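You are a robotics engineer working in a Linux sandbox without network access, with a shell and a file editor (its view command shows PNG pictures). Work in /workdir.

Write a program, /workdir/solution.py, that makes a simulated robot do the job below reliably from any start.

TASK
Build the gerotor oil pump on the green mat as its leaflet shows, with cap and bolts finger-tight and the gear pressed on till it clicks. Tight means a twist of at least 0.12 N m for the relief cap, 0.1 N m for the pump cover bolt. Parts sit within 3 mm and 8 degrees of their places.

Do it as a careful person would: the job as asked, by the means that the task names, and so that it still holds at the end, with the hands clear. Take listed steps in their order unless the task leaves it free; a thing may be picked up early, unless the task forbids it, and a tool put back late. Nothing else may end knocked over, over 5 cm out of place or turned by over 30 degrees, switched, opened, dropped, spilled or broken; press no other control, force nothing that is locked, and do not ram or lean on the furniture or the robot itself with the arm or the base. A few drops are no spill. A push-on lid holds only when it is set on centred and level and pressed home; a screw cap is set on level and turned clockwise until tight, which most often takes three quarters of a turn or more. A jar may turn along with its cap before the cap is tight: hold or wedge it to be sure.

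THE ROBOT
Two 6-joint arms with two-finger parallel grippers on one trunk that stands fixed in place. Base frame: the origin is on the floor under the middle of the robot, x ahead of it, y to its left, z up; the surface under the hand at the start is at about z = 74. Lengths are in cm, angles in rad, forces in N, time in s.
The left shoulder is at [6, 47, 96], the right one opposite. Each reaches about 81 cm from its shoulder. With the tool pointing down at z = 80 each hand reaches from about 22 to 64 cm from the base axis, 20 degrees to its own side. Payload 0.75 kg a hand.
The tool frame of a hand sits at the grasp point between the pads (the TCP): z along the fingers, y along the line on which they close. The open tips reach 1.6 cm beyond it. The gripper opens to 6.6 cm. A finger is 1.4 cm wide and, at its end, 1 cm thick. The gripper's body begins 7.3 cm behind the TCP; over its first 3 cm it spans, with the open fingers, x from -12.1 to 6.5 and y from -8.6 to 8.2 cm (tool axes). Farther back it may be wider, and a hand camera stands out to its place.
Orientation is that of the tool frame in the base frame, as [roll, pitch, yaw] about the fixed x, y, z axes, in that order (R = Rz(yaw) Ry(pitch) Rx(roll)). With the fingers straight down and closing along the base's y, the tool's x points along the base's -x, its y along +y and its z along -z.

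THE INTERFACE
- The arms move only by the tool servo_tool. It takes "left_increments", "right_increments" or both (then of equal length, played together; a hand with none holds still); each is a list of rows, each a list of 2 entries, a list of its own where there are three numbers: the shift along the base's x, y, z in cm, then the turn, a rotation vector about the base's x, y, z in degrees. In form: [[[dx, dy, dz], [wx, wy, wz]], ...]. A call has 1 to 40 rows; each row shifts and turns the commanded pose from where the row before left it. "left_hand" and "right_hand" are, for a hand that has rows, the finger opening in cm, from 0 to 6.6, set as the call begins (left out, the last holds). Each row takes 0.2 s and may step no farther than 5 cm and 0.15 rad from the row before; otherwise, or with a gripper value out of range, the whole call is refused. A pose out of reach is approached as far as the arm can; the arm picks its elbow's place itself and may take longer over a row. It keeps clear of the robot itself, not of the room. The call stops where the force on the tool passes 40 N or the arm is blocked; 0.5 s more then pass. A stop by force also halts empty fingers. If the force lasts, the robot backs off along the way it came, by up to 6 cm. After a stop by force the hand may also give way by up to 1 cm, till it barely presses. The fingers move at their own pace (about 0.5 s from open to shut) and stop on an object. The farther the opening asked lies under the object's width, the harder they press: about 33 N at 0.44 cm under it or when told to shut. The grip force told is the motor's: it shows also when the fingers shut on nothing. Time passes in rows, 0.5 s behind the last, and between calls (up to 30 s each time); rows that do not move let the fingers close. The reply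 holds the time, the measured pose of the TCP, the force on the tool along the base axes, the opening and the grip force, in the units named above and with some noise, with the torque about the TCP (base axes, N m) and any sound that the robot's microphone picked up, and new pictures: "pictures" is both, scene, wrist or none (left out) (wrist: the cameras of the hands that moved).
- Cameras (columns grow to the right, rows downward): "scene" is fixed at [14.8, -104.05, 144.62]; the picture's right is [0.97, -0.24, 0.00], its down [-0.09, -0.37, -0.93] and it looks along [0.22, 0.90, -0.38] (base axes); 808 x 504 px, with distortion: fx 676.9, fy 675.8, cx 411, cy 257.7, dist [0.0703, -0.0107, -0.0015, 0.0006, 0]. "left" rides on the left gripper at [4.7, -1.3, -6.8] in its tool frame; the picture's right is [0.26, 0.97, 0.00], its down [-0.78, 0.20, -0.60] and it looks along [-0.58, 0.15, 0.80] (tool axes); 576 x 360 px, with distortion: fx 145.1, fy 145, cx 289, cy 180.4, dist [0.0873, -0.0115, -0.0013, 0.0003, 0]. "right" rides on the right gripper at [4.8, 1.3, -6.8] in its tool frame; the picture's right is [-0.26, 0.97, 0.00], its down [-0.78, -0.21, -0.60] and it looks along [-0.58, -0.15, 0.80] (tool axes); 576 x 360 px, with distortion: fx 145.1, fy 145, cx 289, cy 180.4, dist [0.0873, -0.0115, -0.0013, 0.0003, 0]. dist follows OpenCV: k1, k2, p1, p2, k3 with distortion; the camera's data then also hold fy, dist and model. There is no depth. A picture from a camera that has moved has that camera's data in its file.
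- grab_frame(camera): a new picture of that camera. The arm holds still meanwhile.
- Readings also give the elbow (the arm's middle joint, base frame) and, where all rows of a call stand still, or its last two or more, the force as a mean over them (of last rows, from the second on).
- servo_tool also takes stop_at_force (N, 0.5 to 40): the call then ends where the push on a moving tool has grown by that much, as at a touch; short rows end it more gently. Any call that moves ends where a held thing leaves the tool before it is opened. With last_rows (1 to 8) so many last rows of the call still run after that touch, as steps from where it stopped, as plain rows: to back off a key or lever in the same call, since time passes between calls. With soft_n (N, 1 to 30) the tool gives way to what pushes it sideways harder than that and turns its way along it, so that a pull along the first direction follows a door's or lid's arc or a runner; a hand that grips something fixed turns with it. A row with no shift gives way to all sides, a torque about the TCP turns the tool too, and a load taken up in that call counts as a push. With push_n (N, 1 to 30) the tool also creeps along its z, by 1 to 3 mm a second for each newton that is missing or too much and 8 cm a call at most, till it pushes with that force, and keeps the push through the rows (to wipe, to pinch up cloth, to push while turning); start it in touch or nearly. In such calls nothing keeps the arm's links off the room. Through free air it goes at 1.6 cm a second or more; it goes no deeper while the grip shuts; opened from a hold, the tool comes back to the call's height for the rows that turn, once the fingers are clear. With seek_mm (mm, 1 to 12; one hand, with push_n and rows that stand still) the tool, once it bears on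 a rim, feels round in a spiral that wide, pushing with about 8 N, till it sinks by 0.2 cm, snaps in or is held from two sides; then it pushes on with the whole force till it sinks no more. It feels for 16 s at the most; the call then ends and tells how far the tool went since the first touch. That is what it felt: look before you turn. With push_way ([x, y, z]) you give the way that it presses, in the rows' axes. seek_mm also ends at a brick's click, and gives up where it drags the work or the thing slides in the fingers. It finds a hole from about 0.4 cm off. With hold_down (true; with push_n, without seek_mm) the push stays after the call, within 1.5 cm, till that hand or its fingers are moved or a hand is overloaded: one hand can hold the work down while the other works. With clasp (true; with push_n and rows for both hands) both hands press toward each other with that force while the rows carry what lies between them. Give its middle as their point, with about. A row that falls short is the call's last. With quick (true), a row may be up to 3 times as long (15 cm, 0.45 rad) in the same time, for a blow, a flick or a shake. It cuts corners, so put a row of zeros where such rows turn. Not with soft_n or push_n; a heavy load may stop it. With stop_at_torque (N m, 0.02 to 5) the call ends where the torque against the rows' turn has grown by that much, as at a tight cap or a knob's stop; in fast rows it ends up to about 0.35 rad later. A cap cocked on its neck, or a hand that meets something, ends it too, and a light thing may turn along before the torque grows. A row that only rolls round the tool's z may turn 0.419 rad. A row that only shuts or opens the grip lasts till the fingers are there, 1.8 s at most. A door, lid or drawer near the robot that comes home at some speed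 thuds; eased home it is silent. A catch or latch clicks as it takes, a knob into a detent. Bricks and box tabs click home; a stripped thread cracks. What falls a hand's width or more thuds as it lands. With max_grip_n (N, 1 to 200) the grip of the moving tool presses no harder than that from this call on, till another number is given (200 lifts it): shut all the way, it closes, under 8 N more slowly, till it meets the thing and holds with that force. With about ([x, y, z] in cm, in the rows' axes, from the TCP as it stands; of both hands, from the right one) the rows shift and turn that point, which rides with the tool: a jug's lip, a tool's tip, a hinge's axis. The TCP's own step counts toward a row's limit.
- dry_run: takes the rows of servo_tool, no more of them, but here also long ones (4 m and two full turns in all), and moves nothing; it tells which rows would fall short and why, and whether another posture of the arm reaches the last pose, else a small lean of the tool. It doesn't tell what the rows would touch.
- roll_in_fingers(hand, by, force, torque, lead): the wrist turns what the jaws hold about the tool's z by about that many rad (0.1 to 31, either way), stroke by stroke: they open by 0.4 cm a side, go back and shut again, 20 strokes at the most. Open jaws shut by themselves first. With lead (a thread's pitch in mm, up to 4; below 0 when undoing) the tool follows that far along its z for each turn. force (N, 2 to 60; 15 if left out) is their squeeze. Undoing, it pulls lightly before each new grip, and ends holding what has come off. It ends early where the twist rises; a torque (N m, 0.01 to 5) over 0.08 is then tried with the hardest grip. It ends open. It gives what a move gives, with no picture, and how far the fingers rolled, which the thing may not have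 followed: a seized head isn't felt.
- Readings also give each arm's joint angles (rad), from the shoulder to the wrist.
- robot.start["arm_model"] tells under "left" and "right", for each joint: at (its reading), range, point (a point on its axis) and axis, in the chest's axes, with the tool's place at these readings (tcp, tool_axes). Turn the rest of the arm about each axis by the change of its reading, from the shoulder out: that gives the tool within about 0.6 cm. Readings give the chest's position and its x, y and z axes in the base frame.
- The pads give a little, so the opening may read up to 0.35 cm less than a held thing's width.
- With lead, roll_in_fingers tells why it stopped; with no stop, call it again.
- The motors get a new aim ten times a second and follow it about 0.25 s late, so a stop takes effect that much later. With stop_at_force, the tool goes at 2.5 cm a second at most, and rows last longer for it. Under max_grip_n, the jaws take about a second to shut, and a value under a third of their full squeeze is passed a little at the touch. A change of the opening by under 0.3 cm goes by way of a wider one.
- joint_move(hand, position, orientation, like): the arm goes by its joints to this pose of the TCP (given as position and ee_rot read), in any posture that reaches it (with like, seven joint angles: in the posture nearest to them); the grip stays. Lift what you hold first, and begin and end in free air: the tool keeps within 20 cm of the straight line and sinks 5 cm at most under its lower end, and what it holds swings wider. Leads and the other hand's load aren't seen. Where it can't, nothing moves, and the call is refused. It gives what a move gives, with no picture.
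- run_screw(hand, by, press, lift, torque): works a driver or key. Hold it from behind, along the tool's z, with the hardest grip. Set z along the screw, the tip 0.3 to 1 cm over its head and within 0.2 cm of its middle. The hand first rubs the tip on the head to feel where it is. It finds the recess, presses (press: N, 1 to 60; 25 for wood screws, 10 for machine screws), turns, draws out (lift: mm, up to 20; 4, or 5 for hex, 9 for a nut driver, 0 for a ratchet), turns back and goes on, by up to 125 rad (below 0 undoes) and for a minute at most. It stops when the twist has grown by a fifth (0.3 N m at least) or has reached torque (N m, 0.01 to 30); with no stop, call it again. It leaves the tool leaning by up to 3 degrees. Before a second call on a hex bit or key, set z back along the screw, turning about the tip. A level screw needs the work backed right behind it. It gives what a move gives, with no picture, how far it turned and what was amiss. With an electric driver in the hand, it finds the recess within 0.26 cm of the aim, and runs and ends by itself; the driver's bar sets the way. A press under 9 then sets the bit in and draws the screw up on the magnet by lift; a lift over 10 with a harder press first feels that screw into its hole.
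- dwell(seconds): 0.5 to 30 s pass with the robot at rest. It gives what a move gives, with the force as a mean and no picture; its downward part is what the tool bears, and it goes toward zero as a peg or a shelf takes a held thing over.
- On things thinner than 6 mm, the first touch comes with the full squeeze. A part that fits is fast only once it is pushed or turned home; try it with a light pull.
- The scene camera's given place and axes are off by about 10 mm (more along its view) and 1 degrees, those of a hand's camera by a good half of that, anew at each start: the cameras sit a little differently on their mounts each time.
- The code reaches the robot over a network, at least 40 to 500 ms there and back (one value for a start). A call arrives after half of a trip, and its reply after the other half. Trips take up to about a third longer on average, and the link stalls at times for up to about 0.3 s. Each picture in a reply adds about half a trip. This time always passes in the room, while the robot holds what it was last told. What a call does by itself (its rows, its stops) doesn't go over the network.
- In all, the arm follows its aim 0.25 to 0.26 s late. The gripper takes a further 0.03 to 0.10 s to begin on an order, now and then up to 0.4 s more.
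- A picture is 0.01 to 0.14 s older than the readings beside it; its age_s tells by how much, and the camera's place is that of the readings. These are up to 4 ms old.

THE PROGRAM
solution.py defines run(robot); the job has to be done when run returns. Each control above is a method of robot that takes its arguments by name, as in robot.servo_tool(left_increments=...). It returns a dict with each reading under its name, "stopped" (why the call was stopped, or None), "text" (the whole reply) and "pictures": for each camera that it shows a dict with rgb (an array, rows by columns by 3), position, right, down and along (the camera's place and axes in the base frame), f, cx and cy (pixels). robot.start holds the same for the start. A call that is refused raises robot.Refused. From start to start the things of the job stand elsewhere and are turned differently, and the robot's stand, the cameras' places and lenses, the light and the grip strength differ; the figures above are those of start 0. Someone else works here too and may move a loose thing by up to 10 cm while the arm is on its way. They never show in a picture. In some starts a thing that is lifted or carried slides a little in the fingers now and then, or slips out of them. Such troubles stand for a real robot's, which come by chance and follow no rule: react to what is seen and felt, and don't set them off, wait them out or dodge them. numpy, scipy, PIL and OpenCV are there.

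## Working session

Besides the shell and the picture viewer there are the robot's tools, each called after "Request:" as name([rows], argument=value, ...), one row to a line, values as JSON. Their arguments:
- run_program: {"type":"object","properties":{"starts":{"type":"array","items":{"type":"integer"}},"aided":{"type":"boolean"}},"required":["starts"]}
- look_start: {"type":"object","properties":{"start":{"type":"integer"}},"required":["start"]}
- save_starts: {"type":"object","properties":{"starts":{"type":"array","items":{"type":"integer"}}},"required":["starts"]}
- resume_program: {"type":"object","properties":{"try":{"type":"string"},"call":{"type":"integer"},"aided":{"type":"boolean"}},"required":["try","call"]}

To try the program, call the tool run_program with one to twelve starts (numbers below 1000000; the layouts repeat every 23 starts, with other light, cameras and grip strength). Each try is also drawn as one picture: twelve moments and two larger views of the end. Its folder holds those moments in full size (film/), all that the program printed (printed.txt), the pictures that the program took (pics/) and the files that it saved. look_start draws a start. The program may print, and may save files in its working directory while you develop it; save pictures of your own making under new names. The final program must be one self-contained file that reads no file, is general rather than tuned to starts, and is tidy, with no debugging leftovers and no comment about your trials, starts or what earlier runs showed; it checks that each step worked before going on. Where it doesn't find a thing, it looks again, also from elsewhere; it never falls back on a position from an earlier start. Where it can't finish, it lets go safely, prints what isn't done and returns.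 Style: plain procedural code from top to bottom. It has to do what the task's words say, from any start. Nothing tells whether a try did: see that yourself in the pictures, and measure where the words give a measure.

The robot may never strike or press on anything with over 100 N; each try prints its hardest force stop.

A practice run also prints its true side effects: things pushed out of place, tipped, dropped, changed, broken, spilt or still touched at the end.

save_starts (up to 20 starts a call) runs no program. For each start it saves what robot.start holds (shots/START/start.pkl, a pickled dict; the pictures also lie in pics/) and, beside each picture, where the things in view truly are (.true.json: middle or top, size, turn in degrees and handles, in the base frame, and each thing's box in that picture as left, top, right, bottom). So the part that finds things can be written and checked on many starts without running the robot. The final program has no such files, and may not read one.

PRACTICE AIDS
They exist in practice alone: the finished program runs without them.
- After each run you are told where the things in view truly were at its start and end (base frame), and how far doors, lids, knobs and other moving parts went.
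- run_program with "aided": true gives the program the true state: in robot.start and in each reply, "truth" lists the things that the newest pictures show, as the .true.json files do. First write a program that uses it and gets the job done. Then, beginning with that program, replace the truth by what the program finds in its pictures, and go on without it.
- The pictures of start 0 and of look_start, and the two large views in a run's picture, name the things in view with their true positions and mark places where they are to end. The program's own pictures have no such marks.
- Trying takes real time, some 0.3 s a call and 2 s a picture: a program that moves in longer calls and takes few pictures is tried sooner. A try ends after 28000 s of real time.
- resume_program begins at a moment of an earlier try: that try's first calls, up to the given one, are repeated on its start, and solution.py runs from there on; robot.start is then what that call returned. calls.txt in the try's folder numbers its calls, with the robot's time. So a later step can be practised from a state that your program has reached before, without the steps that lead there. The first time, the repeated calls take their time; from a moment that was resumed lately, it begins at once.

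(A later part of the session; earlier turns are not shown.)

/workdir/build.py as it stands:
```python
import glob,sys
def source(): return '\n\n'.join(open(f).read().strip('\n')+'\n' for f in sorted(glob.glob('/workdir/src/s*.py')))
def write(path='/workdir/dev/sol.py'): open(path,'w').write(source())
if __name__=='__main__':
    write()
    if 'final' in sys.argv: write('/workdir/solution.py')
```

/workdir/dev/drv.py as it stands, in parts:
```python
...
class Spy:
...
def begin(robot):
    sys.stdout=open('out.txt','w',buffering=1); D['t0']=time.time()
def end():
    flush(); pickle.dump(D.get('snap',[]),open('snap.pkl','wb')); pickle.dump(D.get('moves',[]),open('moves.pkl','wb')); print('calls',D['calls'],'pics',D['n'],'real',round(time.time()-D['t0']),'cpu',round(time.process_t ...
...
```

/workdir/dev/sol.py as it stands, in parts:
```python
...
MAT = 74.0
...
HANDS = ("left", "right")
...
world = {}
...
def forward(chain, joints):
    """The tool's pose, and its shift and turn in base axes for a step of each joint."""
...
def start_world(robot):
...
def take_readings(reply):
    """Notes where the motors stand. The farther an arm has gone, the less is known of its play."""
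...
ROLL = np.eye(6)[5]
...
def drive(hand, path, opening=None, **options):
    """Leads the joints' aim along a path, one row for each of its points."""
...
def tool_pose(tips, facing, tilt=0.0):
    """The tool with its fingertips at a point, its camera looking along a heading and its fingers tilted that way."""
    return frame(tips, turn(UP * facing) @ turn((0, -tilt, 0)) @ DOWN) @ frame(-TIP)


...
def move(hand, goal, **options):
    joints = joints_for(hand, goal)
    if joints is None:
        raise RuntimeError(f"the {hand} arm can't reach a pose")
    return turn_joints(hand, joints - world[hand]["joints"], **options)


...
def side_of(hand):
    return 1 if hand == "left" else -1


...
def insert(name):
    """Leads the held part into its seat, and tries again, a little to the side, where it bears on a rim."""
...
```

```bash
cd /workdir; cat src/s8_find.py; cat dev/drv.py dev/tracer.py dev/mv2.py dev/o.sh
```

```text
# ---------------------------------------------------------------- finding things

TOP_CELL = 0.2
GREEN, GREY, BRASS, RED = range(4)
PAINTS = {"cap": BRASS, "plunger": BRASS, "bolt": BRASS, "spring": RED}
# The turn in degrees after which a kind looks the same, and how it may lie when it has fallen over: lean and roll.
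PERIODS = {"outer rotor": 72, "inner rotor": 90, "cover": 180, "cap": 60, "bolt": 60, "gear": 15, "plunger": 1, "spring": 1}
FALLEN = {"plunger": [(90, 0)], "spring": [(90, 0)], "cap": [(90, 30)], "bolt": [(73, 0), (102, 30)],
          "inner rotor": [(90, 45), (103, 45)]}
SURVEY = [((36, 15, 20), 0.0), ((49, 18, 19), 0.0), ((56, 21, 19), 0.33)]


def picture_by(hand):
    return hand_view(hand, pause(hand, pictures="wrist")["pictures"][hand])


def measure_all(view):
    """The things that a picture shows where they are believed to be."""
    names = sorted(filter(known, THINGS), key=lambda name: -prominence(view, name))
    return [name for name in names if measure(view, name)]


def look(hand):
    return measure_all(picture_by(hand))


def paint_of(name):
    return PAINTS.get(kind_of(name), GREY)


def ramp(value, low, high):
    return np.clip((value - low) / (high - low), 0, 1)


def hues(colours):
    """The logarithms of red over green and of blue over green."""
    return np.log((np.maximum(colours[..., ::2], 0) + 4.0) / (np.maximum(colours[..., 1:2], 0) + 4.0))


def colour_cast(pictures):
    """The hues that grey has in a camera."""
    colours = np.vstack([picture["rgb"][:150:3, ::3].reshape(-1, 3) for picture in pictures])
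    found, cast = hues(colours[(colours.min(1) > 60) & (colours.max(1) < 245)]), np.zeros(2)
    for _ in range(5):
        cast = np.median(found[np.linalg.norm(found - cast, axis=1) < 0.2], axis=0)
    return cast


def painted(view):
    """For each pixel, how much it looks like the green mat, grey metal, brass and the red spring."""
    if "paint" not in view:
        red, blue = (hues(view["tone"]) - world[view["hand"]]["cast"]).transpose(2, 0, 1)
        ruddy = ramp(red + 0.35 * np.minimum(blue, 0), 0.15, 0.35)
        brass = ramp(blue, -0.2, -0.45) * ramp(red, -0.12, -0.02) * (1 - ruddy)
        grey = ramp(red, -0.21, -0.11) * (1 - np.maximum(brass, ruddy))
        view["paint"] = np.float32(np.dstack([ramp(red, -0.12, -0.2) * ramp(blue, 0.06, 0.0), grey, brass, ruddy]))
    return view["paint"]


def disc(size):
    return cv2.getStructuringElement(cv2.MORPH_ELLIPSE, (size, size))


def from_above(view, centre, half):
    """The picture's paints laid out on a level square just over the mat, with the cells that are in clear sight,
    those that show the green mat, and those within its outline."""
    camera = where(view["hand"]) @ inverse(view["back"])
    steps = np.arange(-half, half, TOP_CELL)
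    x, y = np.meshgrid(centre[0] + steps, centre[1] + steps)
    grid = np.dstack([x, y, np.full_like(x, MAT + 1)])
    points = carry(inverse(camera), grid)
    pixels = project(view, points)
    seen = in_sight(view, points, pixels) & (np.linalg.norm(points, axis=2) < 14 + 1.1 * (camera[2, 3] - MAT))
    seen = cv2.erode(seen.astype(np.float32), disc(5))
    paint = sample(painted(view), pixels, cv2.INTER_LINEAR)
    _, patches, sizes, _ = cv2.connectedComponentsWithStats(cv2.erode(np.uint8(paint[..., GREEN] * seen > 0.5), disc(3)))
    green, within = (patches > 0) & (sizes[patches, cv2.CC_STAT_AREA] > 12 / TOP_CELL ** 2), np.zeros_like(seen)
    if green.any():
        cv2.fillConvexPoly(within, cv2.convexHull(cv2.findNonZero(np.uint8(green))), 1)
    return {"grid": grid, "eye": camera[:3, 3], "paint": paint, "seen": seen, "green": green, "within": within}


def cells_of(top, name, pose):
    """The cells of a view from above that a thing covers."""
    rays = carry(pose, shape_of(name)["bulk"]) - top["eye"]
    spots = top["eye"] + rays * np.minimum((MAT + 1 - top["eye"][2]) / np.minimum(rays[:, 2:], -1e-3), 3)
    return np.rint((spots - top["grid"][0, 0])[:, :2] / TOP_CELL).astype(int)


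def likeness(top, signed, name, pose, reach=7):
    """How well a thing's silhouette, shifted by some cells, covers its paint and no more; and the pose so shifted.
    The signed cells are 1 on its paint, -1 on any other, and 0 where that can't be told."""
    cells = cells_of(top, name, pose)
    low = cells.min(0) - 6
    mask = np.zeros((cells.max(0) + 7 - low)[::-1], np.float32)
    mask[cells[:, 1] - low[1], cells[:, 0] - low[0]] = 1
    mask = cv2.morphologyEx(mask, cv2.MORPH_CLOSE, disc(3))
    band = cv2.dilate(mask, disc(9)) - cv2.dilate(mask, disc(3))
    window = cv2.warpAffine(signed, np.c_[np.eye(2), reach - low], (mask.shape[1] + 2 * reach, mask.shape[0] + 2 * reach))
    pattern = (mask / mask.sum() - band / band.sum()) / 2
    agree, told = (cv2.matchTemplate(*pair, cv2.TM_CCORR) for pair in ((window, pattern), (np.abs(window), np.abs(pattern))))
    _, score, _, shift = cv2.minMaxLoc(agree / (0.25 + 0.75 * told))
    return score, frame((*(np.array(shift) - reach) * TOP_CELL, 0)) @ pose


def rests_of(name, fallen):
    """Poses in which a thing may rest on the mat with its middle, or the rack with its spring, over the origin."""
    kind, rests = kind_of(name), []
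    ways = [(0, 0)] * can_stand(name) + FALLEN.get(kind, []) * fallen
    for lean, roll in np.radians(ways):
        axes = turn((0, lean, 0)) @ turn(UP * roll)
        middle = RACK_HOLES["spring"][:3, 3] if name == "rack" else axes @ shape_of(name)["bulk"].mean(0)
        rest = frame((-middle[0], -middle[1], MAT - (shape_of(name)["edges"][:, :3] @ axes[2]).min()), axes)
        period, step = (360, 15) if lean else (PERIODS.get(kind, 360), 3 if name == "rack" else 9)
        rests += [upright(0, 0, 0, yaw) @ rest for yaw in np.radians(np.arange(0, period, step))]
    return rests


def guesses_for(view, name, near, radius, fallen):
    """(likeness, pose) for the patches of a thing's paint that look the most like it, the best first."""
    top = from_above(view, near, radius + 8)
    free = np.ones_like(top["seen"])
    for other in THINGS:
        if known(other) and other not in [name] + children_of(name) and paint_of(other) == paint_of(name):
            cells = np.clip(cells_of(top, other, where(other)), 0, len(free) - 1)
            free[cells[:, 1], cells[:, 0]] = 0
    margin = 1 if paint_of(name) == GREY else 61 if fallen else 21
    shown = top["seen"] * cv2.erode(free, disc(5)) * cv2.dilate(top["within"], np.ones((margin, margin), np.uint8))
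    signed = (2 * top["paint"][..., paint_of(name)] - 1) * shown
    beacon = "spring" if name == "rack" else name
    size = np.ptp(shape_of(beacon)["bulk"][:, :2], axis=0).min() / TOP_CELL
    paint = top["paint"][..., paint_of(beacon)] * shown
    peaks = cv2.GaussianBlur(paint, (0, 0), 0.35 * size) - 0.7 * cv2.GaussianBlur(paint, (0, 0), 0.8 * size)
    likely = (np.linalg.norm(top["grid"][..., :2] - near[:2], axis=2) < radius) & (peaks > 0.06)
    rows, columns = np.nonzero(likely & (peaks == cv2.dilate(peaks, disc(9))))
    guesses, rests = [], rests_of(name, fallen)
    for index in np.argsort(-peaks[rows, columns])[:6]:
        place = frame((*top["grid"][rows[index], columns[index], :2], 0))
        guesses += sorted((likeness(top, signed, name, place @ rest) for rest in rests), key=lambda guess: -guess[0])[:5]
    return sorted((guess for guess in guesses if guess[0] > 0.45), key=lambda guess: -guess[0])[:10]


def suppose(name, pose):
    """Takes a thing that has just been spotted to be at about this pose."""
    stand(name, pose, (5, 0.2), 0.002 if can_stand(name) else 0.1)
    if name == "rack":
        for part, hole in RACK_HOLES.items():
            set_node(part, "rack", hole, [0.08, 0.08, 0.03, 0.003, 0.003, 0.05])


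def paint_share(view, name, pose):
    """How much of a thing's upper part, at a pose in the camera, has the thing's paint."""
    bulk = shape_of(name)["bulk"]
    points = carry(pose, bulk[bulk[:, 2] > bulk[:, 2].max() - 0.3] * (0.7, 0.7, 1))
    pixels = project(view, points)
    return float(np.mean(sample(painted(view), pixels, cv2.INTER_LINEAR)[:, paint_of(name)] * in_sight(view, points, pixels)))


def spot(view, name, near, radius, fallen=False):
    """Looks for a loose thing afresh, by its paint and its edges. Gives the best find's merit and pose."""
    before = {"pose": dict(world["pose"]), "parent": dict(world["parent"]), "spread": world["spread"].copy()}
    best = (0.0, None)
    for like, pose in guesses_for(view, name, near, radius, fallen):
        suppose(name, pose)
        fit = match(view, name, 3)
        if name == "rack":
            like = min(paint_share(view, part, fit["pose"] @ RACK_HOLES[part]) for part in ("bolt 1", "bolt 2", "spring"))
        merit = (0.4 * like + 0.6 * fit["score"]) * (fit["strain"] < 20 and like > 0.33)
        if merit > best[0]:
            best = merit, pose
    world.update(before)
    return best


def detect(view, name, near, radius, fallen=False):
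    """Tells whether a loose thing is spotted in the picture; if so, it is believed to be there."""
    merit, pose = spot(view, name, near, radius, fallen)
    if merit > 0.62:
        suppose(name, pose)
        measure(view, name, 3)
        measure(view, name, 3)
    return bool(merit > 0.62)


def measure_turned(view, name):
    """Like measure, for a part that may have turned about its axis by any amount."""
    period = np.radians(PERIODS[kind_of(name)])
    count, scores = int(period / 0.2) + 1, []
    doubt(name, [0, 0, 0, 0, 0, 0.1])
    for _ in range(count):
        scores.append(match(view, name)["score"])
        displace(name, upright(0, 0, 0, period / count))
    displace(name, upright(0, 0, 0, wrap(np.argmax(scores) * period / count, period) - period))
    return measure(view, name)


def dense_span(values):
    counts, steps = np.histogram(values, np.arange(values.min(), values.max() + 1, 0.5))
    return steps[np.flatnonzero(counts > 0.1 * counts.max())[[0, -1]]] + (0, 0.5)


def outline_mat(greens):
    """Takes the green mat's outline from the points seen on it, and fences off the leaflet behind it and the next mat."""
    pose, rack = upright(0, 0, MAT, yaw_of(where("rack"))), where("rack")[:3, 3]
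    low, high = np.transpose([dense_span(values) for values in carry(inverse(pose), greens).T[:2]])
    pose, half = pose @ frame((*(low + high) / 2, 0)), (high - low) / 2
    back = -np.sign(carry(inverse(pose), rack)[1])
    profile = [(0.7, z) for z in range(9)] + [(1.3 + 0.725 * z, 8 + z) for z in range(27)]
    leaflet = [(x, back * (half[1] + y), z) for x in np.arange(-40, 40, 1.5) for y, z in profile]
    profile = [(5, z) for z in range(8)] + [(x, 8.2) for x in np.arange(5, 25, 1.5)]
    other_kit = [(half[0] + x, y, z) for y in np.arange(-half[1], half[1], 1.5) for x, z in profile]
    world["mat"], world["walls"] = (pose, half), carry(pose, leaflet + other_kit)


def survey_poses(hand, aside=0.0):
    sign = side_of(hand)
    return [tool_pose((x, sign * y, MAT + z), sign * (aside - 0.15), tilt) for (x, y, z), tilt in SURVEY]


def green_points(view):
    top = from_above(view, where(view["hand"])[:3, 3], 34)
    return top["eye"] + (top["grid"][top["green"]][::7] - top["eye"]) * (1 + 1 / (top["eye"][2] - MAT - 1))


def review(views):
    """Goes through the pictures again, starting from the best guess so far, as the filter errs after large corrections."""
    joints = {hand: world[hand]["joints"] for hand in HANDS}
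    for hand in HANDS:
        doubt_arm(hand)
    for name in children_of(None):
        suppose(name, upright(*where(name)[:2, 3], MAT, yaw_of(where(name))))
    for view in views:
        world[view["hand"]]["joints"] = view["joints"]
        set_node(view["hand"] + " play", view["hand"] + " joints", np.eye(4), PLAY)
        view["things"] = [name for name in view["things"] if measure(view, name, 5)]
        view["green"] = green_points(view) if view["things"] else np.zeros((0, 3))
    for hand in HANDS:
        world[hand]["joints"] = joints[hand]
        set_node(hand + " play", hand + " joints", np.eye(4), PLAY)


def take_stock(view):
    """The things that a picture shows, known ones and new ones."""
    things = measure_all(view)
    if things or not any(known(name) and prominence(view, name) > 2 for name in THINGS):
        for name in THINGS:
            if not known(name) and name not in RACK_HOLES and (paint_of(name) == GREY or known("rack")):
                things += [name] * detect(view, name, where(view["hand"])[:3, 3], 30)
    return things


def survey():
    """Both hands calibrate their cameras and look over the mat until the whole kit is known."""
    views = []
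    for aside in (0.0, -0.6, 0.5):
        for hand in HANDS[::1 if world["working"] == "left" else -1]:
            call_on(hand)
            poses, pictures = survey_poses(hand, aside), [world["robot"].start["pictures"][hand]]
            if not aside:
                for pose in poses[::-1]:
                    move(hand, pose, opening=WIDE)
                    pictures.append(pause(hand, pictures="wrist")["pictures"][hand])
                world[hand]["mount"] = find_mount(pictures, world[hand]["mount"], world[hand]["opening"])[0]
                world[hand]["cast"] = colour_cast(pictures)
            for pose in poses:
                move(hand, pose)
                views.append(picture_by(hand))
                views[-1]["things"] = take_stock(views[-1])
                review(views)
        if all(map(known, THINGS)) and all(sum(view["hand"] == hand for view in views if view["things"]) > 1 for hand in HANDS):
            return outline_mat(np.vstack([view["green"] for view in views]))
    raise RuntimeError("not found: " + (", ".join(name for name in THINGS if not known(name)) or "the kit, by one hand"))


def view_over(hand, point, distance, turned=0.0):
    """(cost, pose) for a hand to have a point in clear sight from this far, turned about so from its bearing."""
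    facings = from_shoulder(hand, point)[1] + turned + np.array([0, -0.4, 0.4, -0.8, 0.8])
    sight = frame(TIP - (4.75 - 0.26 * distance, 0, 0.97 * distance - 6.75))
    tools = np.array([tool_pose(point, facing, tilt) @ sight for facing in facings for tilt in TILTS])
    costs = np.repeat([0, 0.2, 0.2, 0.4, 0.4], len(TILTS))
    cost, index = best_of(hand, tools, costs, gripper_boxes(WIDE) + (-0.7, 0.7), obstacles())
    return cost, None if index is None else tools[index]


def view_of(point, distance, turned=0.0):
    """A picture of a point, by the main hand unless that is free and the other gets there much better; or None."""
    main = world["main"]
    hands = [main] if children_of(main) else HANDS
    views = [(*view_over(hand, point, distance, turned), hand) for hand in hands]
    _, pose, hand = min(views, key=lambda view: view[0] + 2.5 * (view[2] != world["working"]))
    if pose is None:
        return None
    call_on(hand)
    travel(hand, pose, None if children_of(hand) else WIDE)
    return picture_by(hand)


def top_of(name):
    return np.r_[where(name)[:2, 3], points_on([name] + children_of(name))[:, 2].max()]


def inspect(name):
    """Takes a close look at a loose part. If it isn't there, looks round about and then over the whole mat."""
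    mat, half = world["mat"]
    sweep = [carry(mat, (x * half[0], y * half[1], 0)) for x, y in ((0.5, 0.5), (0.5, -0.5), (-0.5, -0.5), (-0.5, 0.5))]
    last = np.r_[where(name)[:2, 3], MAT]
    for point, turned in [(None, 0), (last, 0.0), (last, 0.9), (last, -0.9)] + [(point, 0.0) for point in sweep]:
        if point is not None:
            view = view_of(point, 25, turned)
            if view is None or not look_for(view, name, point, 25):
                continue
        for distance in (12, 17):
            view = view_of(top_of(name), distance)
            if view is not None and look_for(view, name, where(name)[:3, 3], 12):
                return
    raise RuntimeError(f"the {name} was not found")


def look_for(view, name, near, radius):
    for other in THINGS:
        if other not in [name] + children_of(name):
            measure(view, other)
    return detect(view, name, near, radius, True)


def note_loss(name):
    """A part that has left the fingers is taken to be beneath them, in its hole if it was over one."""
    pose = where(name)
    homes = {"rack": RACK_HOLES[name][:3, 3] if name in RACK_HOLES else None, "body": SEATS.get(name)}
    for parent, home in homes.items():
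        if home is not None and length((carry(where(parent), home) - pose[:3, 3])[:2]) < 1.0 and not lying(pose):
            return set_node(name, parent, upright(*home, yaw_of(relate(parent, name)[0])), [0.08, 0.08, 0.5, 0.02, 0.02, 0.1])
    stand(name, upright(*pose[:2, 3], MAT, yaw_of(pose)), (1.0, 0.2))
"""dev driver: wraps sol with logging"""
import sys,pickle,time,copy,traceback,importlib
import numpy as np, cv2
import sol
from sol import *
np.set_printoptions(suppress=True,precision=2,linewidth=220)
D={'n':0,'pics':[],'truth':{},'calls':0,'t0':time.time(),'quiet':False}
NAMES={'pump body':'body','outer rotor':'outer rotor','inner rotor with shaft':'inner rotor','pump cover':'cover','brass relief plunger':'plunger','red relief spring':'spring','relief cap':'cap','drive gear':'gear'}
MID={'body':(0,.97,2.05),'outer rotor':(0,0,.7),'inner rotor':(0,0,2.2),'cover':(0,0,1),'plunger':(0,0,.8),'spring':(0,0,1.2),'cap':(0,0,.95),'gear':(0,0,.9),'bolt 1':(0,0,-.2),'bolt 2':(0,0,-.2)}
def note_truth(r):
    for t in r.get('truth') or []:
        n=NAMES.get(t['name'])
        if t['name']=='pump cover bolt':
            c=[b for b in('bolt 1','bolt 2') if known(b)]
            if len(c)==2: n=min(c,key=lambda b:length(where(b)[:3,3]-t['centre']))
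        if n: D['truth'][n]=dict(t,call=D['calls'])
def true_pose(n,t=None):
    t=t or D['truth'][n]
    return upright(*t['centre'],np.radians(t['yaw']+(30 if n.startswith(('cap','bolt')) else 0)))@frame(-np.array(MID[n]))
def tr(*names):
    for n in names:
        if n in D['truth'] and known(n):
            t=D['truth'][n]; W=where(n)
            print('   truth',n,t['centre'],'yaw',t['yaw'],'tilt',t['tilt'],'foot',t['foot_top_z'],'| est-true',carry(W,MID[n])-t['centre'],'yaw',round(np.degrees(wrap(yaw_of(W)-yaw_of(true_pose(n)))),1),'lean',round(np.degrees(lean_of(W)),1),'(stale)' if t['call']<D['calls'] else '')
class Spy:
    def __init__(s,r): s.r=r; s.start=r.start; s.Refused=r.Refused
    def __getattr__(s,control):
        def f(**k):
            flush(); r=getattr(s.r,control)(**k); D['calls']+=1; D['last']=r; note_truth(r)
            D.setdefault('moves',[]).append((D['calls'],r.get('time'),{x:v for x,v in k.items() if 'incre' not in x},{h:(world[h]['aim'].copy(),world[h]['joints'].copy(),world[h]['sag'].copy(),world[h]['band'].copy(),r.get(h+'_force'),r.get(h+'_gripper_width'),r.get(h+'_gripper_force')) for h in HANDS}))
            if r.get('stopped'): print('   STOP',D['calls'],r['stopped'][:110])
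            t=[l for l in r['text'].split('\n') if not l.startswith(('left_','right_','chest','time','stopped','stops so far','left joints allow','right joints allow')) and 'picture' not in l and 'truth' not in l[:8] and l.strip()]
            if t: print('   TEXT',D['calls'],' | '.join(t)[:160])
            return r
        return f
_match=sol.match
def match(view,name,farthest=45):
    f=_match(view,name,farthest); view.setdefault('log',[]).append(f"{name}:{f['score']:.2f}/{f['count']:.0f}/{f.get('strain',0):.0f}"); return f
sol.match=match
_hv=sol.hand_view
def hand_view(hand,picture):
    flush(); reply=D.get('last',{})
    v=_hv(hand,picture); D['view']=v; v['n']=D['n']; D['n']+=1; v['call']=D['calls']
    D['snap']=D.get('snap',[]); D['snap'].append({'hand':hand,'picture':picture,'world':snap(),'call':D['calls'],'truth':reply.get('truth')})
    return v
sol.hand_view=hand_view
def snap(): return {k:(x if k=='walls' else copy.deepcopy(x)) for k,x in world.items() if k!='robot'}
def flush():
    v=D.pop('view',None)
    if v is None: return
    print(f"  pic {v['n']} call {v['call']} {v['hand']}",' '.join(x for x in v.get('log',[])[-14:] if not x.endswith(':0.00/0/0') and (not D.get('only') or x.split(':')[0] in D['only'])))
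    D['snap'][-1]['after']=snap()
_tr=sol.take_readings
def take_readings(r):
    flush(); _tr(r)
sol.take_readings=take_readings
def begin(robot):
    sys.stdout=open('out.txt','w',buffering=1); D['t0']=time.time()
def end():
    flush(); pickle.dump(D.get('snap',[]),open('snap.pkl','wb')); pickle.dump(D.get('moves',[]),open('moves.pkl','wb')); print('calls',D['calls'],'pics',D['n'],'real',round(time.time()-D['t0']),'cpu',round(time.process_time()),'sim',D.get('last',{}).get('time'))
def truth_init(robot):
    T=robot.start['truth']; s=[1,1,.02,.002,.002,.1]
    for t in T:
        if t['name'] in NAMES: n=NAMES[t['name']]; set_node(n,None,true_pose(n,t),s)
def seed(start):
    st=pickle.load(open(f'/workdir/shots/{start%23}/start.pkl','rb'))
    import json,glob
    seen={}
    for f in sorted(glob.glob(f'/workdir/shots/{start%23}/pics/*.true.json')):
        d=json.load(open(f)); d=d if isinstance(d,list) else d.get('things',d)
        for t in d: seen[(t['name'],tuple(t['centre']))]=t
    s=[.3,.3,.02,.002,.002,.05]
    for t in seen.values():
        if t['name'] in NAMES: n=NAMES[t['name']]; set_node(n,None,true_pose(n,t),s)
    i=where('inner rotor')[:3,3]
    for k,t in enumerate(sorted([t for t in seen.values() if t['name']=='pump cover bolt'],key=lambda t:length(i-t['centre']))): set_node(f'bolt {k+1}',None,true_pose('bolt 1',t),s)
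    set_node('rack',None,upright(i[0],i[1],74,yaw_of(where('spring'))),s)
    for n,h in RACK_HOLES.items(): set_node(n,'rack',h,[.08,.08,.03,.003,.003,.05])
    outline_mat(carry(where('rack'),[(x,y,0) for x in (-6.5,35.5) for y in (-6,33)]*2))
def start_no():
    import os; return int(os.getcwd().split('start')[-1].split('_')[0])
def resume(robot,run,call):
    import glob
    S=pickle.load(open(glob.glob(f'/workdir/runs/*{run}/snap.pkl')[-1],'rb')); s=[s for s in S if s['call']<=call][-1]
    world.clear(); world.update(s['after'],robot=robot); D['calls']=call; sol.take_readings(robot.start); D['last']=robot.start
"""wraps the main steps of sol with logging"""
from drv import *
import drv, functools
def short(a):
    if isinstance(a,str): return a
    if isinstance(a,np.ndarray) and a.shape==(4,4): return f'{a[:3,3].round(1)}t{np.degrees(min(tilt_of(a),lean_of(a))):.0f}'
    if isinstance(a,float): return f'{a:.2f}'
    return ''
def wrapf(name,after=None,before=True):
    f=getattr(sol,name)
    def g(*a,**k):
        flush()
        if before: print(f"# {name}",*[short(x) for x in a],f"@{D['calls']}")
        r=f(*a,**k); flush()
        if after: after(r,*a)
        return r
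    setattr(sol,name,g)
def st(h,t=''):
    r=D['last']; print('  ',t,'tip',carry(where(h),TIP),'Fz',r[h+'_force'][2],'p %.1f'%pressure(h),'tw %.3f lag %.0f'%(twist_of(h,r),-1000*slack_of(h)[5]),'w',r[h+'_gripper_width'])
def inhand(n): P=world['pose'][n]; print('   in hand',n,P[:3,3],'axis',P[:3,2],'w',world[world['parent'][n]]['opening']); tr(n)
def install():
    wrapf('survey',lambda r:[tr(n) for n in ('body','cover','inner rotor')]); wrapf('choose_arm',lambda r:print('   main',world['main']))
    wrapf('fit'); wrapf('inspect',lambda r,n:tr(n)); wrapf('pick',lambda r,h,n,g:inhand(n)); wrapf('put',lambda r,h,n,p:tr(n)); wrapf('insert',lambda r,n:tr(n,'body'))
    wrapf('check_hold',lambda r,h,n:inhand(n),False); wrapf('lower',lambda r,h,g,*a:print('   lowered %.2f'%r,'miss',miss_of(h,g,*a[:1])[:2],'p %.1f'%pressure(h)),False)
    wrapf('check_seated',lambda r,n:(print('   seated',r,world['pose'][n][:3,3],'lean %.0f yaw %.0f'%(np.degrees(lean_of(world['pose'][n])),np.degrees(yaw_of(world['pose'][n])))),tr(n,'body')))
    wrapf('screw_in',lambda r,n:tr(n,'body')); wrapf('press_on',lambda r,n:tr(n,'body')); wrapf('back_off'); wrapf('set_down'); wrapf('note_loss',lambda r,n:print('   lost at',where(n)[:3,3],world['parent'][n]))
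    wrapf('bear_down',lambda r,h,n,f:(st(h,'bear z %.2f'%world['pose'][n][2,3]),tr(n,'body')),False)
    wrapf('roll',lambda r,h,a,p,*x:st(h,'stroke') if p<.2 else None,False)
    wrapf('spot',lambda r,v,n,*a:print('   spot',n,'%.2f'%r[0],short(r[1])) if r[0]>.4 or 'mat' in world else None,False)
    _p=print
    def trouble(*a):
        flush(); _p(*a,f"@{D['calls']}")
        if a[0]=='Trouble:': _p('    at',' < '.join(f.name for f in traceback.extract_tb(sys.exc_info()[2])[::-1] if f.name not in('g','persist')))
    sol.print=trouble
def go(robot):
    begin(robot); install()
    try: sol.run(Spy(robot))
    except Exception: traceback.print_exc(file=sys.stdout)
    finally: end()
import sys,pickle,glob,numpy as np
sys.path.insert(0,'/workdir/dev')
from sol import *
np.set_printoptions(suppress=True,precision=2,linewidth=220)
r,k=sys.argv[1].split('_'); M=pickle.load(open(f'/workdir/runs/{r}_start{k}/moves.pkl','rb')); h=sys.argv[2]; a,b=map(int,sys.argv[3:5]); step=int(sys.argv[5]) if len(sys.argv)>5 else 1
ch=pickle.load(open(f'/workdir/runs/{r}_start{k}/snap.pkl','rb'))[0]['world'][h]['chain']
for m,n in zip(M,M[1:]):
    if a<=m[0]<=b and (m[0]-a)%step==0:
        aim,j,sag,band,_,_,_=n[3][h]; f,w,g=m[3][h][4:]; P,A=forward(ch,j)[0],forward(ch,aim)[0]; G=gap(P,A)
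        print(m[0],{x[-4:]:(round(v,2) if isinstance(v,float) else v) for x,v in m[2].items()},'j',j[[1,2,5]],'aim-meas',G[:3],'tool rot',(difference(P,A)[3:]*1000).round().astype(int),'F',f,'w',w)
#!/bin/bash
# usage: o.sh RUN_START from-pattern keep-regex
awk "/$2/{f=1} f" /workdir/runs/${1%%_*}_start${1##*_}/out.txt | grep -v "TEXT.*stops so far" | grep -E "$3" | sed 's/ | est-true/ |/; s/foot //; s/truth //; s/  */ /g; s/\[ /[/g; s/ \]/]/g' | cut -c1-${W:-170}
```

```bash
cd /workdir; cp solution.py dev/sol_020.py; cat > solution.py <<'EOF'
import sys; sys.path.insert(0,'/workdir/dev')
from drv import *
import sol
def rolls(h,t):
    a=world[h]; base=a['aim'].copy(); print(t)
    for r in (0,1.0,2.0,1.0,0,-1.0,-2.0,-1.0,0):
        goal=base.copy(); goal[5]=r
        drive(h,list(np.linspace(a['aim'],goal,8))[1:])
        print('  roll',r,'aim-j',((a['aim']-a['joints'])*1000).round().astype(int),'pos',a['read'][:3,3])
def sync(h):
    a=world[h]; P=forward(a['chain'],a['aim'])[0]
    r=world['robot'].joint_move(hand=h,position=P[:3,3].tolist(),orientation=Rotation.from_matrix(P[:3,:3]).as_euler('xyz').tolist()); take_readings(r)
    print('sync',r['time'],((a['aim']-a['joints'])*1000).round().astype(int)); print(r['text'][:600])
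def run(robot):
    begin(robot)
    try:
        start_world(Spy(robot))
        for h in HANDS:
            s=side_of(h)
            move(h,tool_pose((42,26*s,MAT+16),-0.5*s)); rolls(h,h+' plain')
            sync(h); rolls(h,'synced')
            a=world[h]; P=forward(a['chain'],a['aim'])[0]
            r=drive(h,[a['aim']+ROLL*.1*i for i in range(1,9)],stop_at_torque=0.02); print(r['stopped']); rolls(h,'after stop')
            sync(h); rolls(h,'synced')
            move(h,tool_pose((24,34*s,MAT+30),-0.7*s))
    except Exception: traceback.print_exc(file=sys.stdout)
    finally: end()
EOF
python3 build.py
```

```text
(no output)
```

Request:
run_program(starts=[6], aided=true)

```text
start 6: the program ran to its end; ended at 193 s after 82 calls; force stops 0; side effects: none; picture: runs/021_start6/film.png
truly, at the start (base frame, cm): pump body middle [45.1, 7.0, 76.0], turned 30.0 degrees; outer rotor middle [46.3, 26.2, 74.7], turned -68.0 degrees; inner rotor with shaft middle [32.5, 25.1, 78.2], turned -65.0 degrees; pump cover middle [59.0, 27.4, 75.0], turned 179.0 degrees; brass relief plunger middle [30.6, -6.2, 74.8], turned -97.0 degrees; red relief spring middle [32.5, 5.5, 76.1], turned -90.0 degrees; pump cover bolt middle [32.5, 17.0, 75.8], turned -90.0 degrees; pump cover bolt middle [32.5, 11.5, 75.8], turned -90.0 degrees; relief cap middle [36.9, -11.1, 74.9], turned -17.0 degrees; drive gear middle [45.5, -9.2, 74.9], turned 98.0 degrees; fuel injector middle [37.8, -17.2, 78.3], turned -90.0 degrees; fuel injector middle [37.8, -22.2, 78.3], turned -90.0 degrees; injector grommet middle [31.0, -16.8, 74.7], turned -90.0 degrees; injector grommet middle [31.0, -21.8, 74.7], turned -90.0 degrees; fuel injector middle [37.8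, -27.2, 78.3], turned -90.0 degrees; injector grommet middle [31.0, -26.8, 74.7], turned -90.0 degrees
truly, at the end (base frame, cm): pump body middle [45.1, 7.0, 76.0], turned 30.0 degrees; outer rotor middle [46.3, 26.2, 74.7], turned -68.0 degrees; inner rotor with shaft middle [32.5, 25.1, 78.2], turned -65.0 degrees; pump cover middle [59.0, 27.4, 75.0], turned 179.0 degrees; brass relief plunger middle [30.6, -6.2, 74.8], turned -97.0 degrees; red relief spring middle [32.5, 5.5, 76.1], turned -90.0 degrees; pump cover bolt middle [32.5, 17.0, 75.8], turned -90.0 degrees; pump cover bolt middle [32.5, 11.5, 75.8], turned -90.0 degrees; relief cap middle [36.9, -11.1, 74.9], turned -17.0 degrees; drive gear middle [45.5, -9.2, 74.9], turned 98.0 degrees; fuel injector middle [37.8, -32.2, 78.3], turned -90.0 degrees; rail spacer middle [31.0, -37.3, 76.0], turned -90.0 degrees; fuel injector middle [37.8, -27.2, 78.3], turned -90.0 degrees; rail spacer middle [31.0, -42.5, 76.0], turned -90.0 degrees; brass pressure sensor middle [38.5, -37.6, 77.8], turned -90.0 degrees; injector grommet middle [31.0, -31.8, 74.7], turned -90.0 degrees
```

```bash
cd /workdir; cat runs/021_start6/out.txt | cut -c1-150 | head -120
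```

```text
left plain
  roll 0 aim-j [ 4  8  2 -6 -7  6] pos [42.   25.96 91.07]
  roll 1.0 aim-j [-2  8  0  5 -7  5] pos [41.93 25.93 91.02]
  roll 2.0 aim-j [ -2   4   0   9 -16   4] pos [41.8  26.1  90.85]
  roll 1.0 aim-j [ -3   2   3   5 -11 -11] pos [41.9  25.91 90.83]
  roll 0 aim-j [-1  2  1 -2 -8 -5] pos [41.87 25.85 90.8 ]
  roll -1.0 aim-j [  4   1   1  -8 -14  -1] pos [41.81 26.01 90.77]
  roll -2.0 aim-j [  4   0   5  -6 -26  -1] pos [41.72 26.08 90.83]
  roll -1.0 aim-j [  5  -2   9  -8 -21  10] pos [41.91 25.99 90.85]
  roll 0 aim-j [ 3 -1  1 -5 -9 14] pos [41.91 25.97 90.67]
sync 24.7 [ 2 -3  1  1 -3  0]
time: 24.7
left_position: [42.01, 25.96, 90.59]
left_ee_rot: [-3.14, -0.019, 2.615]
left_force: [0.7, 0.8, 4.9]
left_ft_torque: [0.14, 0.3, 0.0]
left_gripper_width: 6.6
left_gripper_force: 0.1
left_joint angles: [0.529, 0.305, 0.0, 1.686, 0.002, 1.171, 0.0]
left_elbow: [18.73, 39.66, 122.9]
right_position: [34.77, -6.41, 100.24]
right_ee_rot: [-3.128, -0.01, -3.14]
right_force: [0.8, 1.8, 0.2]
right_ft_torque: [-0.04, 0.04, 0.0]
right_gripper_width: 6.59
right_gripper_force: 0.0
right_joint angles: [0.955, 0.522, 0.0, 1.009, 0.0, 1.628, 0.951]
right_elbow: [17.91, -30.45, 118.89]
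chest positio
synced
  roll 0 aim-j [ 2 -4  0  1 -3  0] pos [41.98 25.97 90.54]
  roll 1.0 aim-j [ 1 -4 -3 -2  1  8] pos [41.94 25.94 90.45]
  roll 2.0 aim-j [ 0 -4 -3  1  1  9] pos [41.93 25.96 90.41]
  roll 1.0 aim-j [ 0 -6 -2  0 -2 -7] pos [41.91 25.93 90.39]
  roll 0 aim-j [ 0 -6 -2  2 -1 -9] pos [41.91 25.95 90.36]
  roll -1.0 aim-j [  0  -7  -2   0  -1 -11] pos [41.89 25.94 90.32]
  roll -2.0 aim-j [ 0 -8 -2  0 -3 -9] pos [41.86 25.97 90.31]
  roll -1.0 aim-j [ 0 -8 -1  1 -4  5] pos [41.88 25.98 90.31]
  roll 0 aim-j [ 0 -9 -1  1 -4  6] pos [41.88 25.96 90.29]
None
after stop
  roll 0 aim-j [ 0 -9 -4 -2 -2 -8] pos [41.81 25.95 90.22]
  roll 1.0 aim-j [ 0 -9 -4 -2 -2 12] pos [41.81 25.94 90.2 ]
  roll 2.0 aim-j [ 0 -9 -4 -2  0  6] pos [41.84 25.95 90.19]
  roll 1.0 aim-j [  1 -10  -3  -1  -2  -4] pos [41.84 25.99 90.17]
  roll 0 aim-j [  0 -10  -5   0  -1  -7] pos [41.81 26.   90.14]
  roll -1.0 aim-j [  0 -10  -5   2  -1 -11] pos [41.81 26.   90.13]
  roll -2.0 aim-j [  0 -11  -4   2  -2  -8] pos [41.82 26.01 90.13]
  roll -1.0 aim-j [  0 -10  -5  -2   0  10] pos [41.8  25.95 90.12]
  roll 0 aim-j [  0 -11  -5   3   0   4] pos [41.84 26.03 90.1 ]
sync 71.3 [  0 -11  -5   1  -1   5]
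time: 71.3
left_position: [41.82, 26.01, 90.09]
left_ee_rot: [-3.14, -0.031, 2.609]
left_force: [1.4, -1.5, 1.5]
left_ft_torque: [0.11, 0.07, -0.08]
left_gripper_width: 6.6
left_gripper_force: 0.2
left_joint angles: [0.529, 0.314, 0.0, 1.691, 0.002, 1.168, -0.005]
left_elbow: [18.82, 39.48, 122.66]
right_position: [34.82, -6.39, 100.35]
right_ee_rot: [-3.129, -0.009, -3.14]
right_force: [-0.9, -0.3, -0.5]
right_ft_torque: [0.01, -0.02, -0.01]
right_gripper_width: 6.59
right_gripper_force: 0.0
right_joint angles: [0.953, 0.522, 0.0, 1.005, 0.0, 1.628, 0.951]
right_elbow: [17.91, -30.45, 118.89]
synced
  roll 0 aim-j [  0 -11  -5   1   0   5] pos [41.82 26.01 90.07]
  roll 1.0 aim-j [  1 -11  -6  -1   1   9] pos [41.81 26.   90.06]
  roll 2.0 aim-j [  1 -12  -5   0   0   4] pos [41.82 26.03 90.05]
  roll 1.0 aim-j [  0 -12  -6   0   0  -7] pos [41.81 26.02 90.04]
  roll 0 aim-j [  0 -12  -5   3   0  -9] pos [41.82 26.02 90.03]
  roll -1.0 aim-j [ -1 -12  -5   1   1  -9] pos [41.8  25.98 90.02]
  roll -2.0 aim-j [  0 -12  -6   2   1 -10] pos [41.81 26.03 90.02]
  roll -1.0 aim-j [  0 -12  -5   2   0   8] pos [41.82 26.01 90.03]
  roll 0 aim-j [  0 -13  -5   2   0   2] pos [41.83 26.02 90.02]
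right plain
  roll 0 aim-j [ -3 -17  10  10 -23  -4] pos [ 41.87 -26.12  91.39]
  roll 1.0 aim-j [ -5 -17  13  10 -35   1] pos [ 41.78 -26.27  91.45]
  roll 2.0 aim-j [ -4 -17  16   2 -45  -2] pos [ 41.74 -26.44  91.56]
  roll 1.0 aim-j [ -4 -16  18   9 -41 -19] pos [ 41.8  -26.24  91.65]
  roll 0 aim-j [ -5 -14  14   8 -29 -10] pos [ 41.96 -26.21  91.6 ]
  roll -1.0 aim-j [ -1 -14  10  -2 -20  -5] pos [ 42.01 -26.24  91.5 ]
  roll -2.0 aim-j [  3 -13  10  -8 -30  -1] pos [ 41.81 -26.27  91.54]
  roll -1.0 aim-j [  4 -12  10  -3 -22  10] pos [ 41.9  -26.1   91.56]
  roll 0 aim-j [ -2 -12   9   9 -28  -1] pos [ 41.78 -26.18  91.57]
sync 121.6 [ -2 -11   0   4  -2  -1]
time: 121.6
left_position: [23.97, 34.1, 105.56]
left_ee_rot: [3.138, 0.0, 2.443]
left_force: [2.5, -1.2, -0.5]
left_ft_torque: [-0.02, -0.06, 0.02]
left_gripper_width: 6.6
left_gripper_force: 0.1
left_joint angles: [0.625, -0.456, 0.0, 2.028, -0.003, 1.571, -0.073]
left_elbow: [-0.26, 51.62, 125.75]
right_position: [42.02, -26.13, 91.36]
right_ee_rot: [3.14, 0.007, -2.618]
right_force: [6.3, 4.1, 3.6]
right_ft_torque: [-0.02, 0.29, -0.01]
right_gripper_width: 6.59
right_gripper_force: 0.0
right_joint angles: [0.524, 0.278, 0.0, 1.7, 0.003, 1.159, 0.0]
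right_elbow: [18.22, -40.03, 123.08]
ches
synced
  roll 0 aim-j [ -2 -11  -2   4  -2  -1] pos [ 41.98 -26.16  91.29]
  roll 1.0 aim-j [ -2 -11  -2   1  -2   9] pos [ 41.99 -26.21  91.27]
  roll 2.0 aim-j [ -1 -13  -1  -2  -2  12] pos [ 42.   -26.21  91.24]
  roll 1.0 aim-j [  0 -12  -3  -2   1  -2] pos [ 41.99 -26.2   91.2 ]
  roll 0 aim-j [  0 -12  -5  -2   3  -1] pos [ 41.99 -26.19  91.17]
  roll -1.0 aim-j [  0 -12  -5   0   3  -5] pos [ 41.97 -26.19  91.16]
  roll -2.0 aim-j [  1 -12  -7  -1   4  -4] pos [ 41.94 -26.19  91.14]
  roll -1.0 aim-j [  0 -12  -6  -1  -1   5] pos [ 41.88 -26.24  91.14]
  roll 0 aim-j [  0 -13  -4  -2  -2  12] pos [ 41.89 -26.22  91.14]
None
after stop
  roll 0 aim-j [  1 -13  -4  -2  -2  -3] pos [ 41.88 -26.2   91.14]
```

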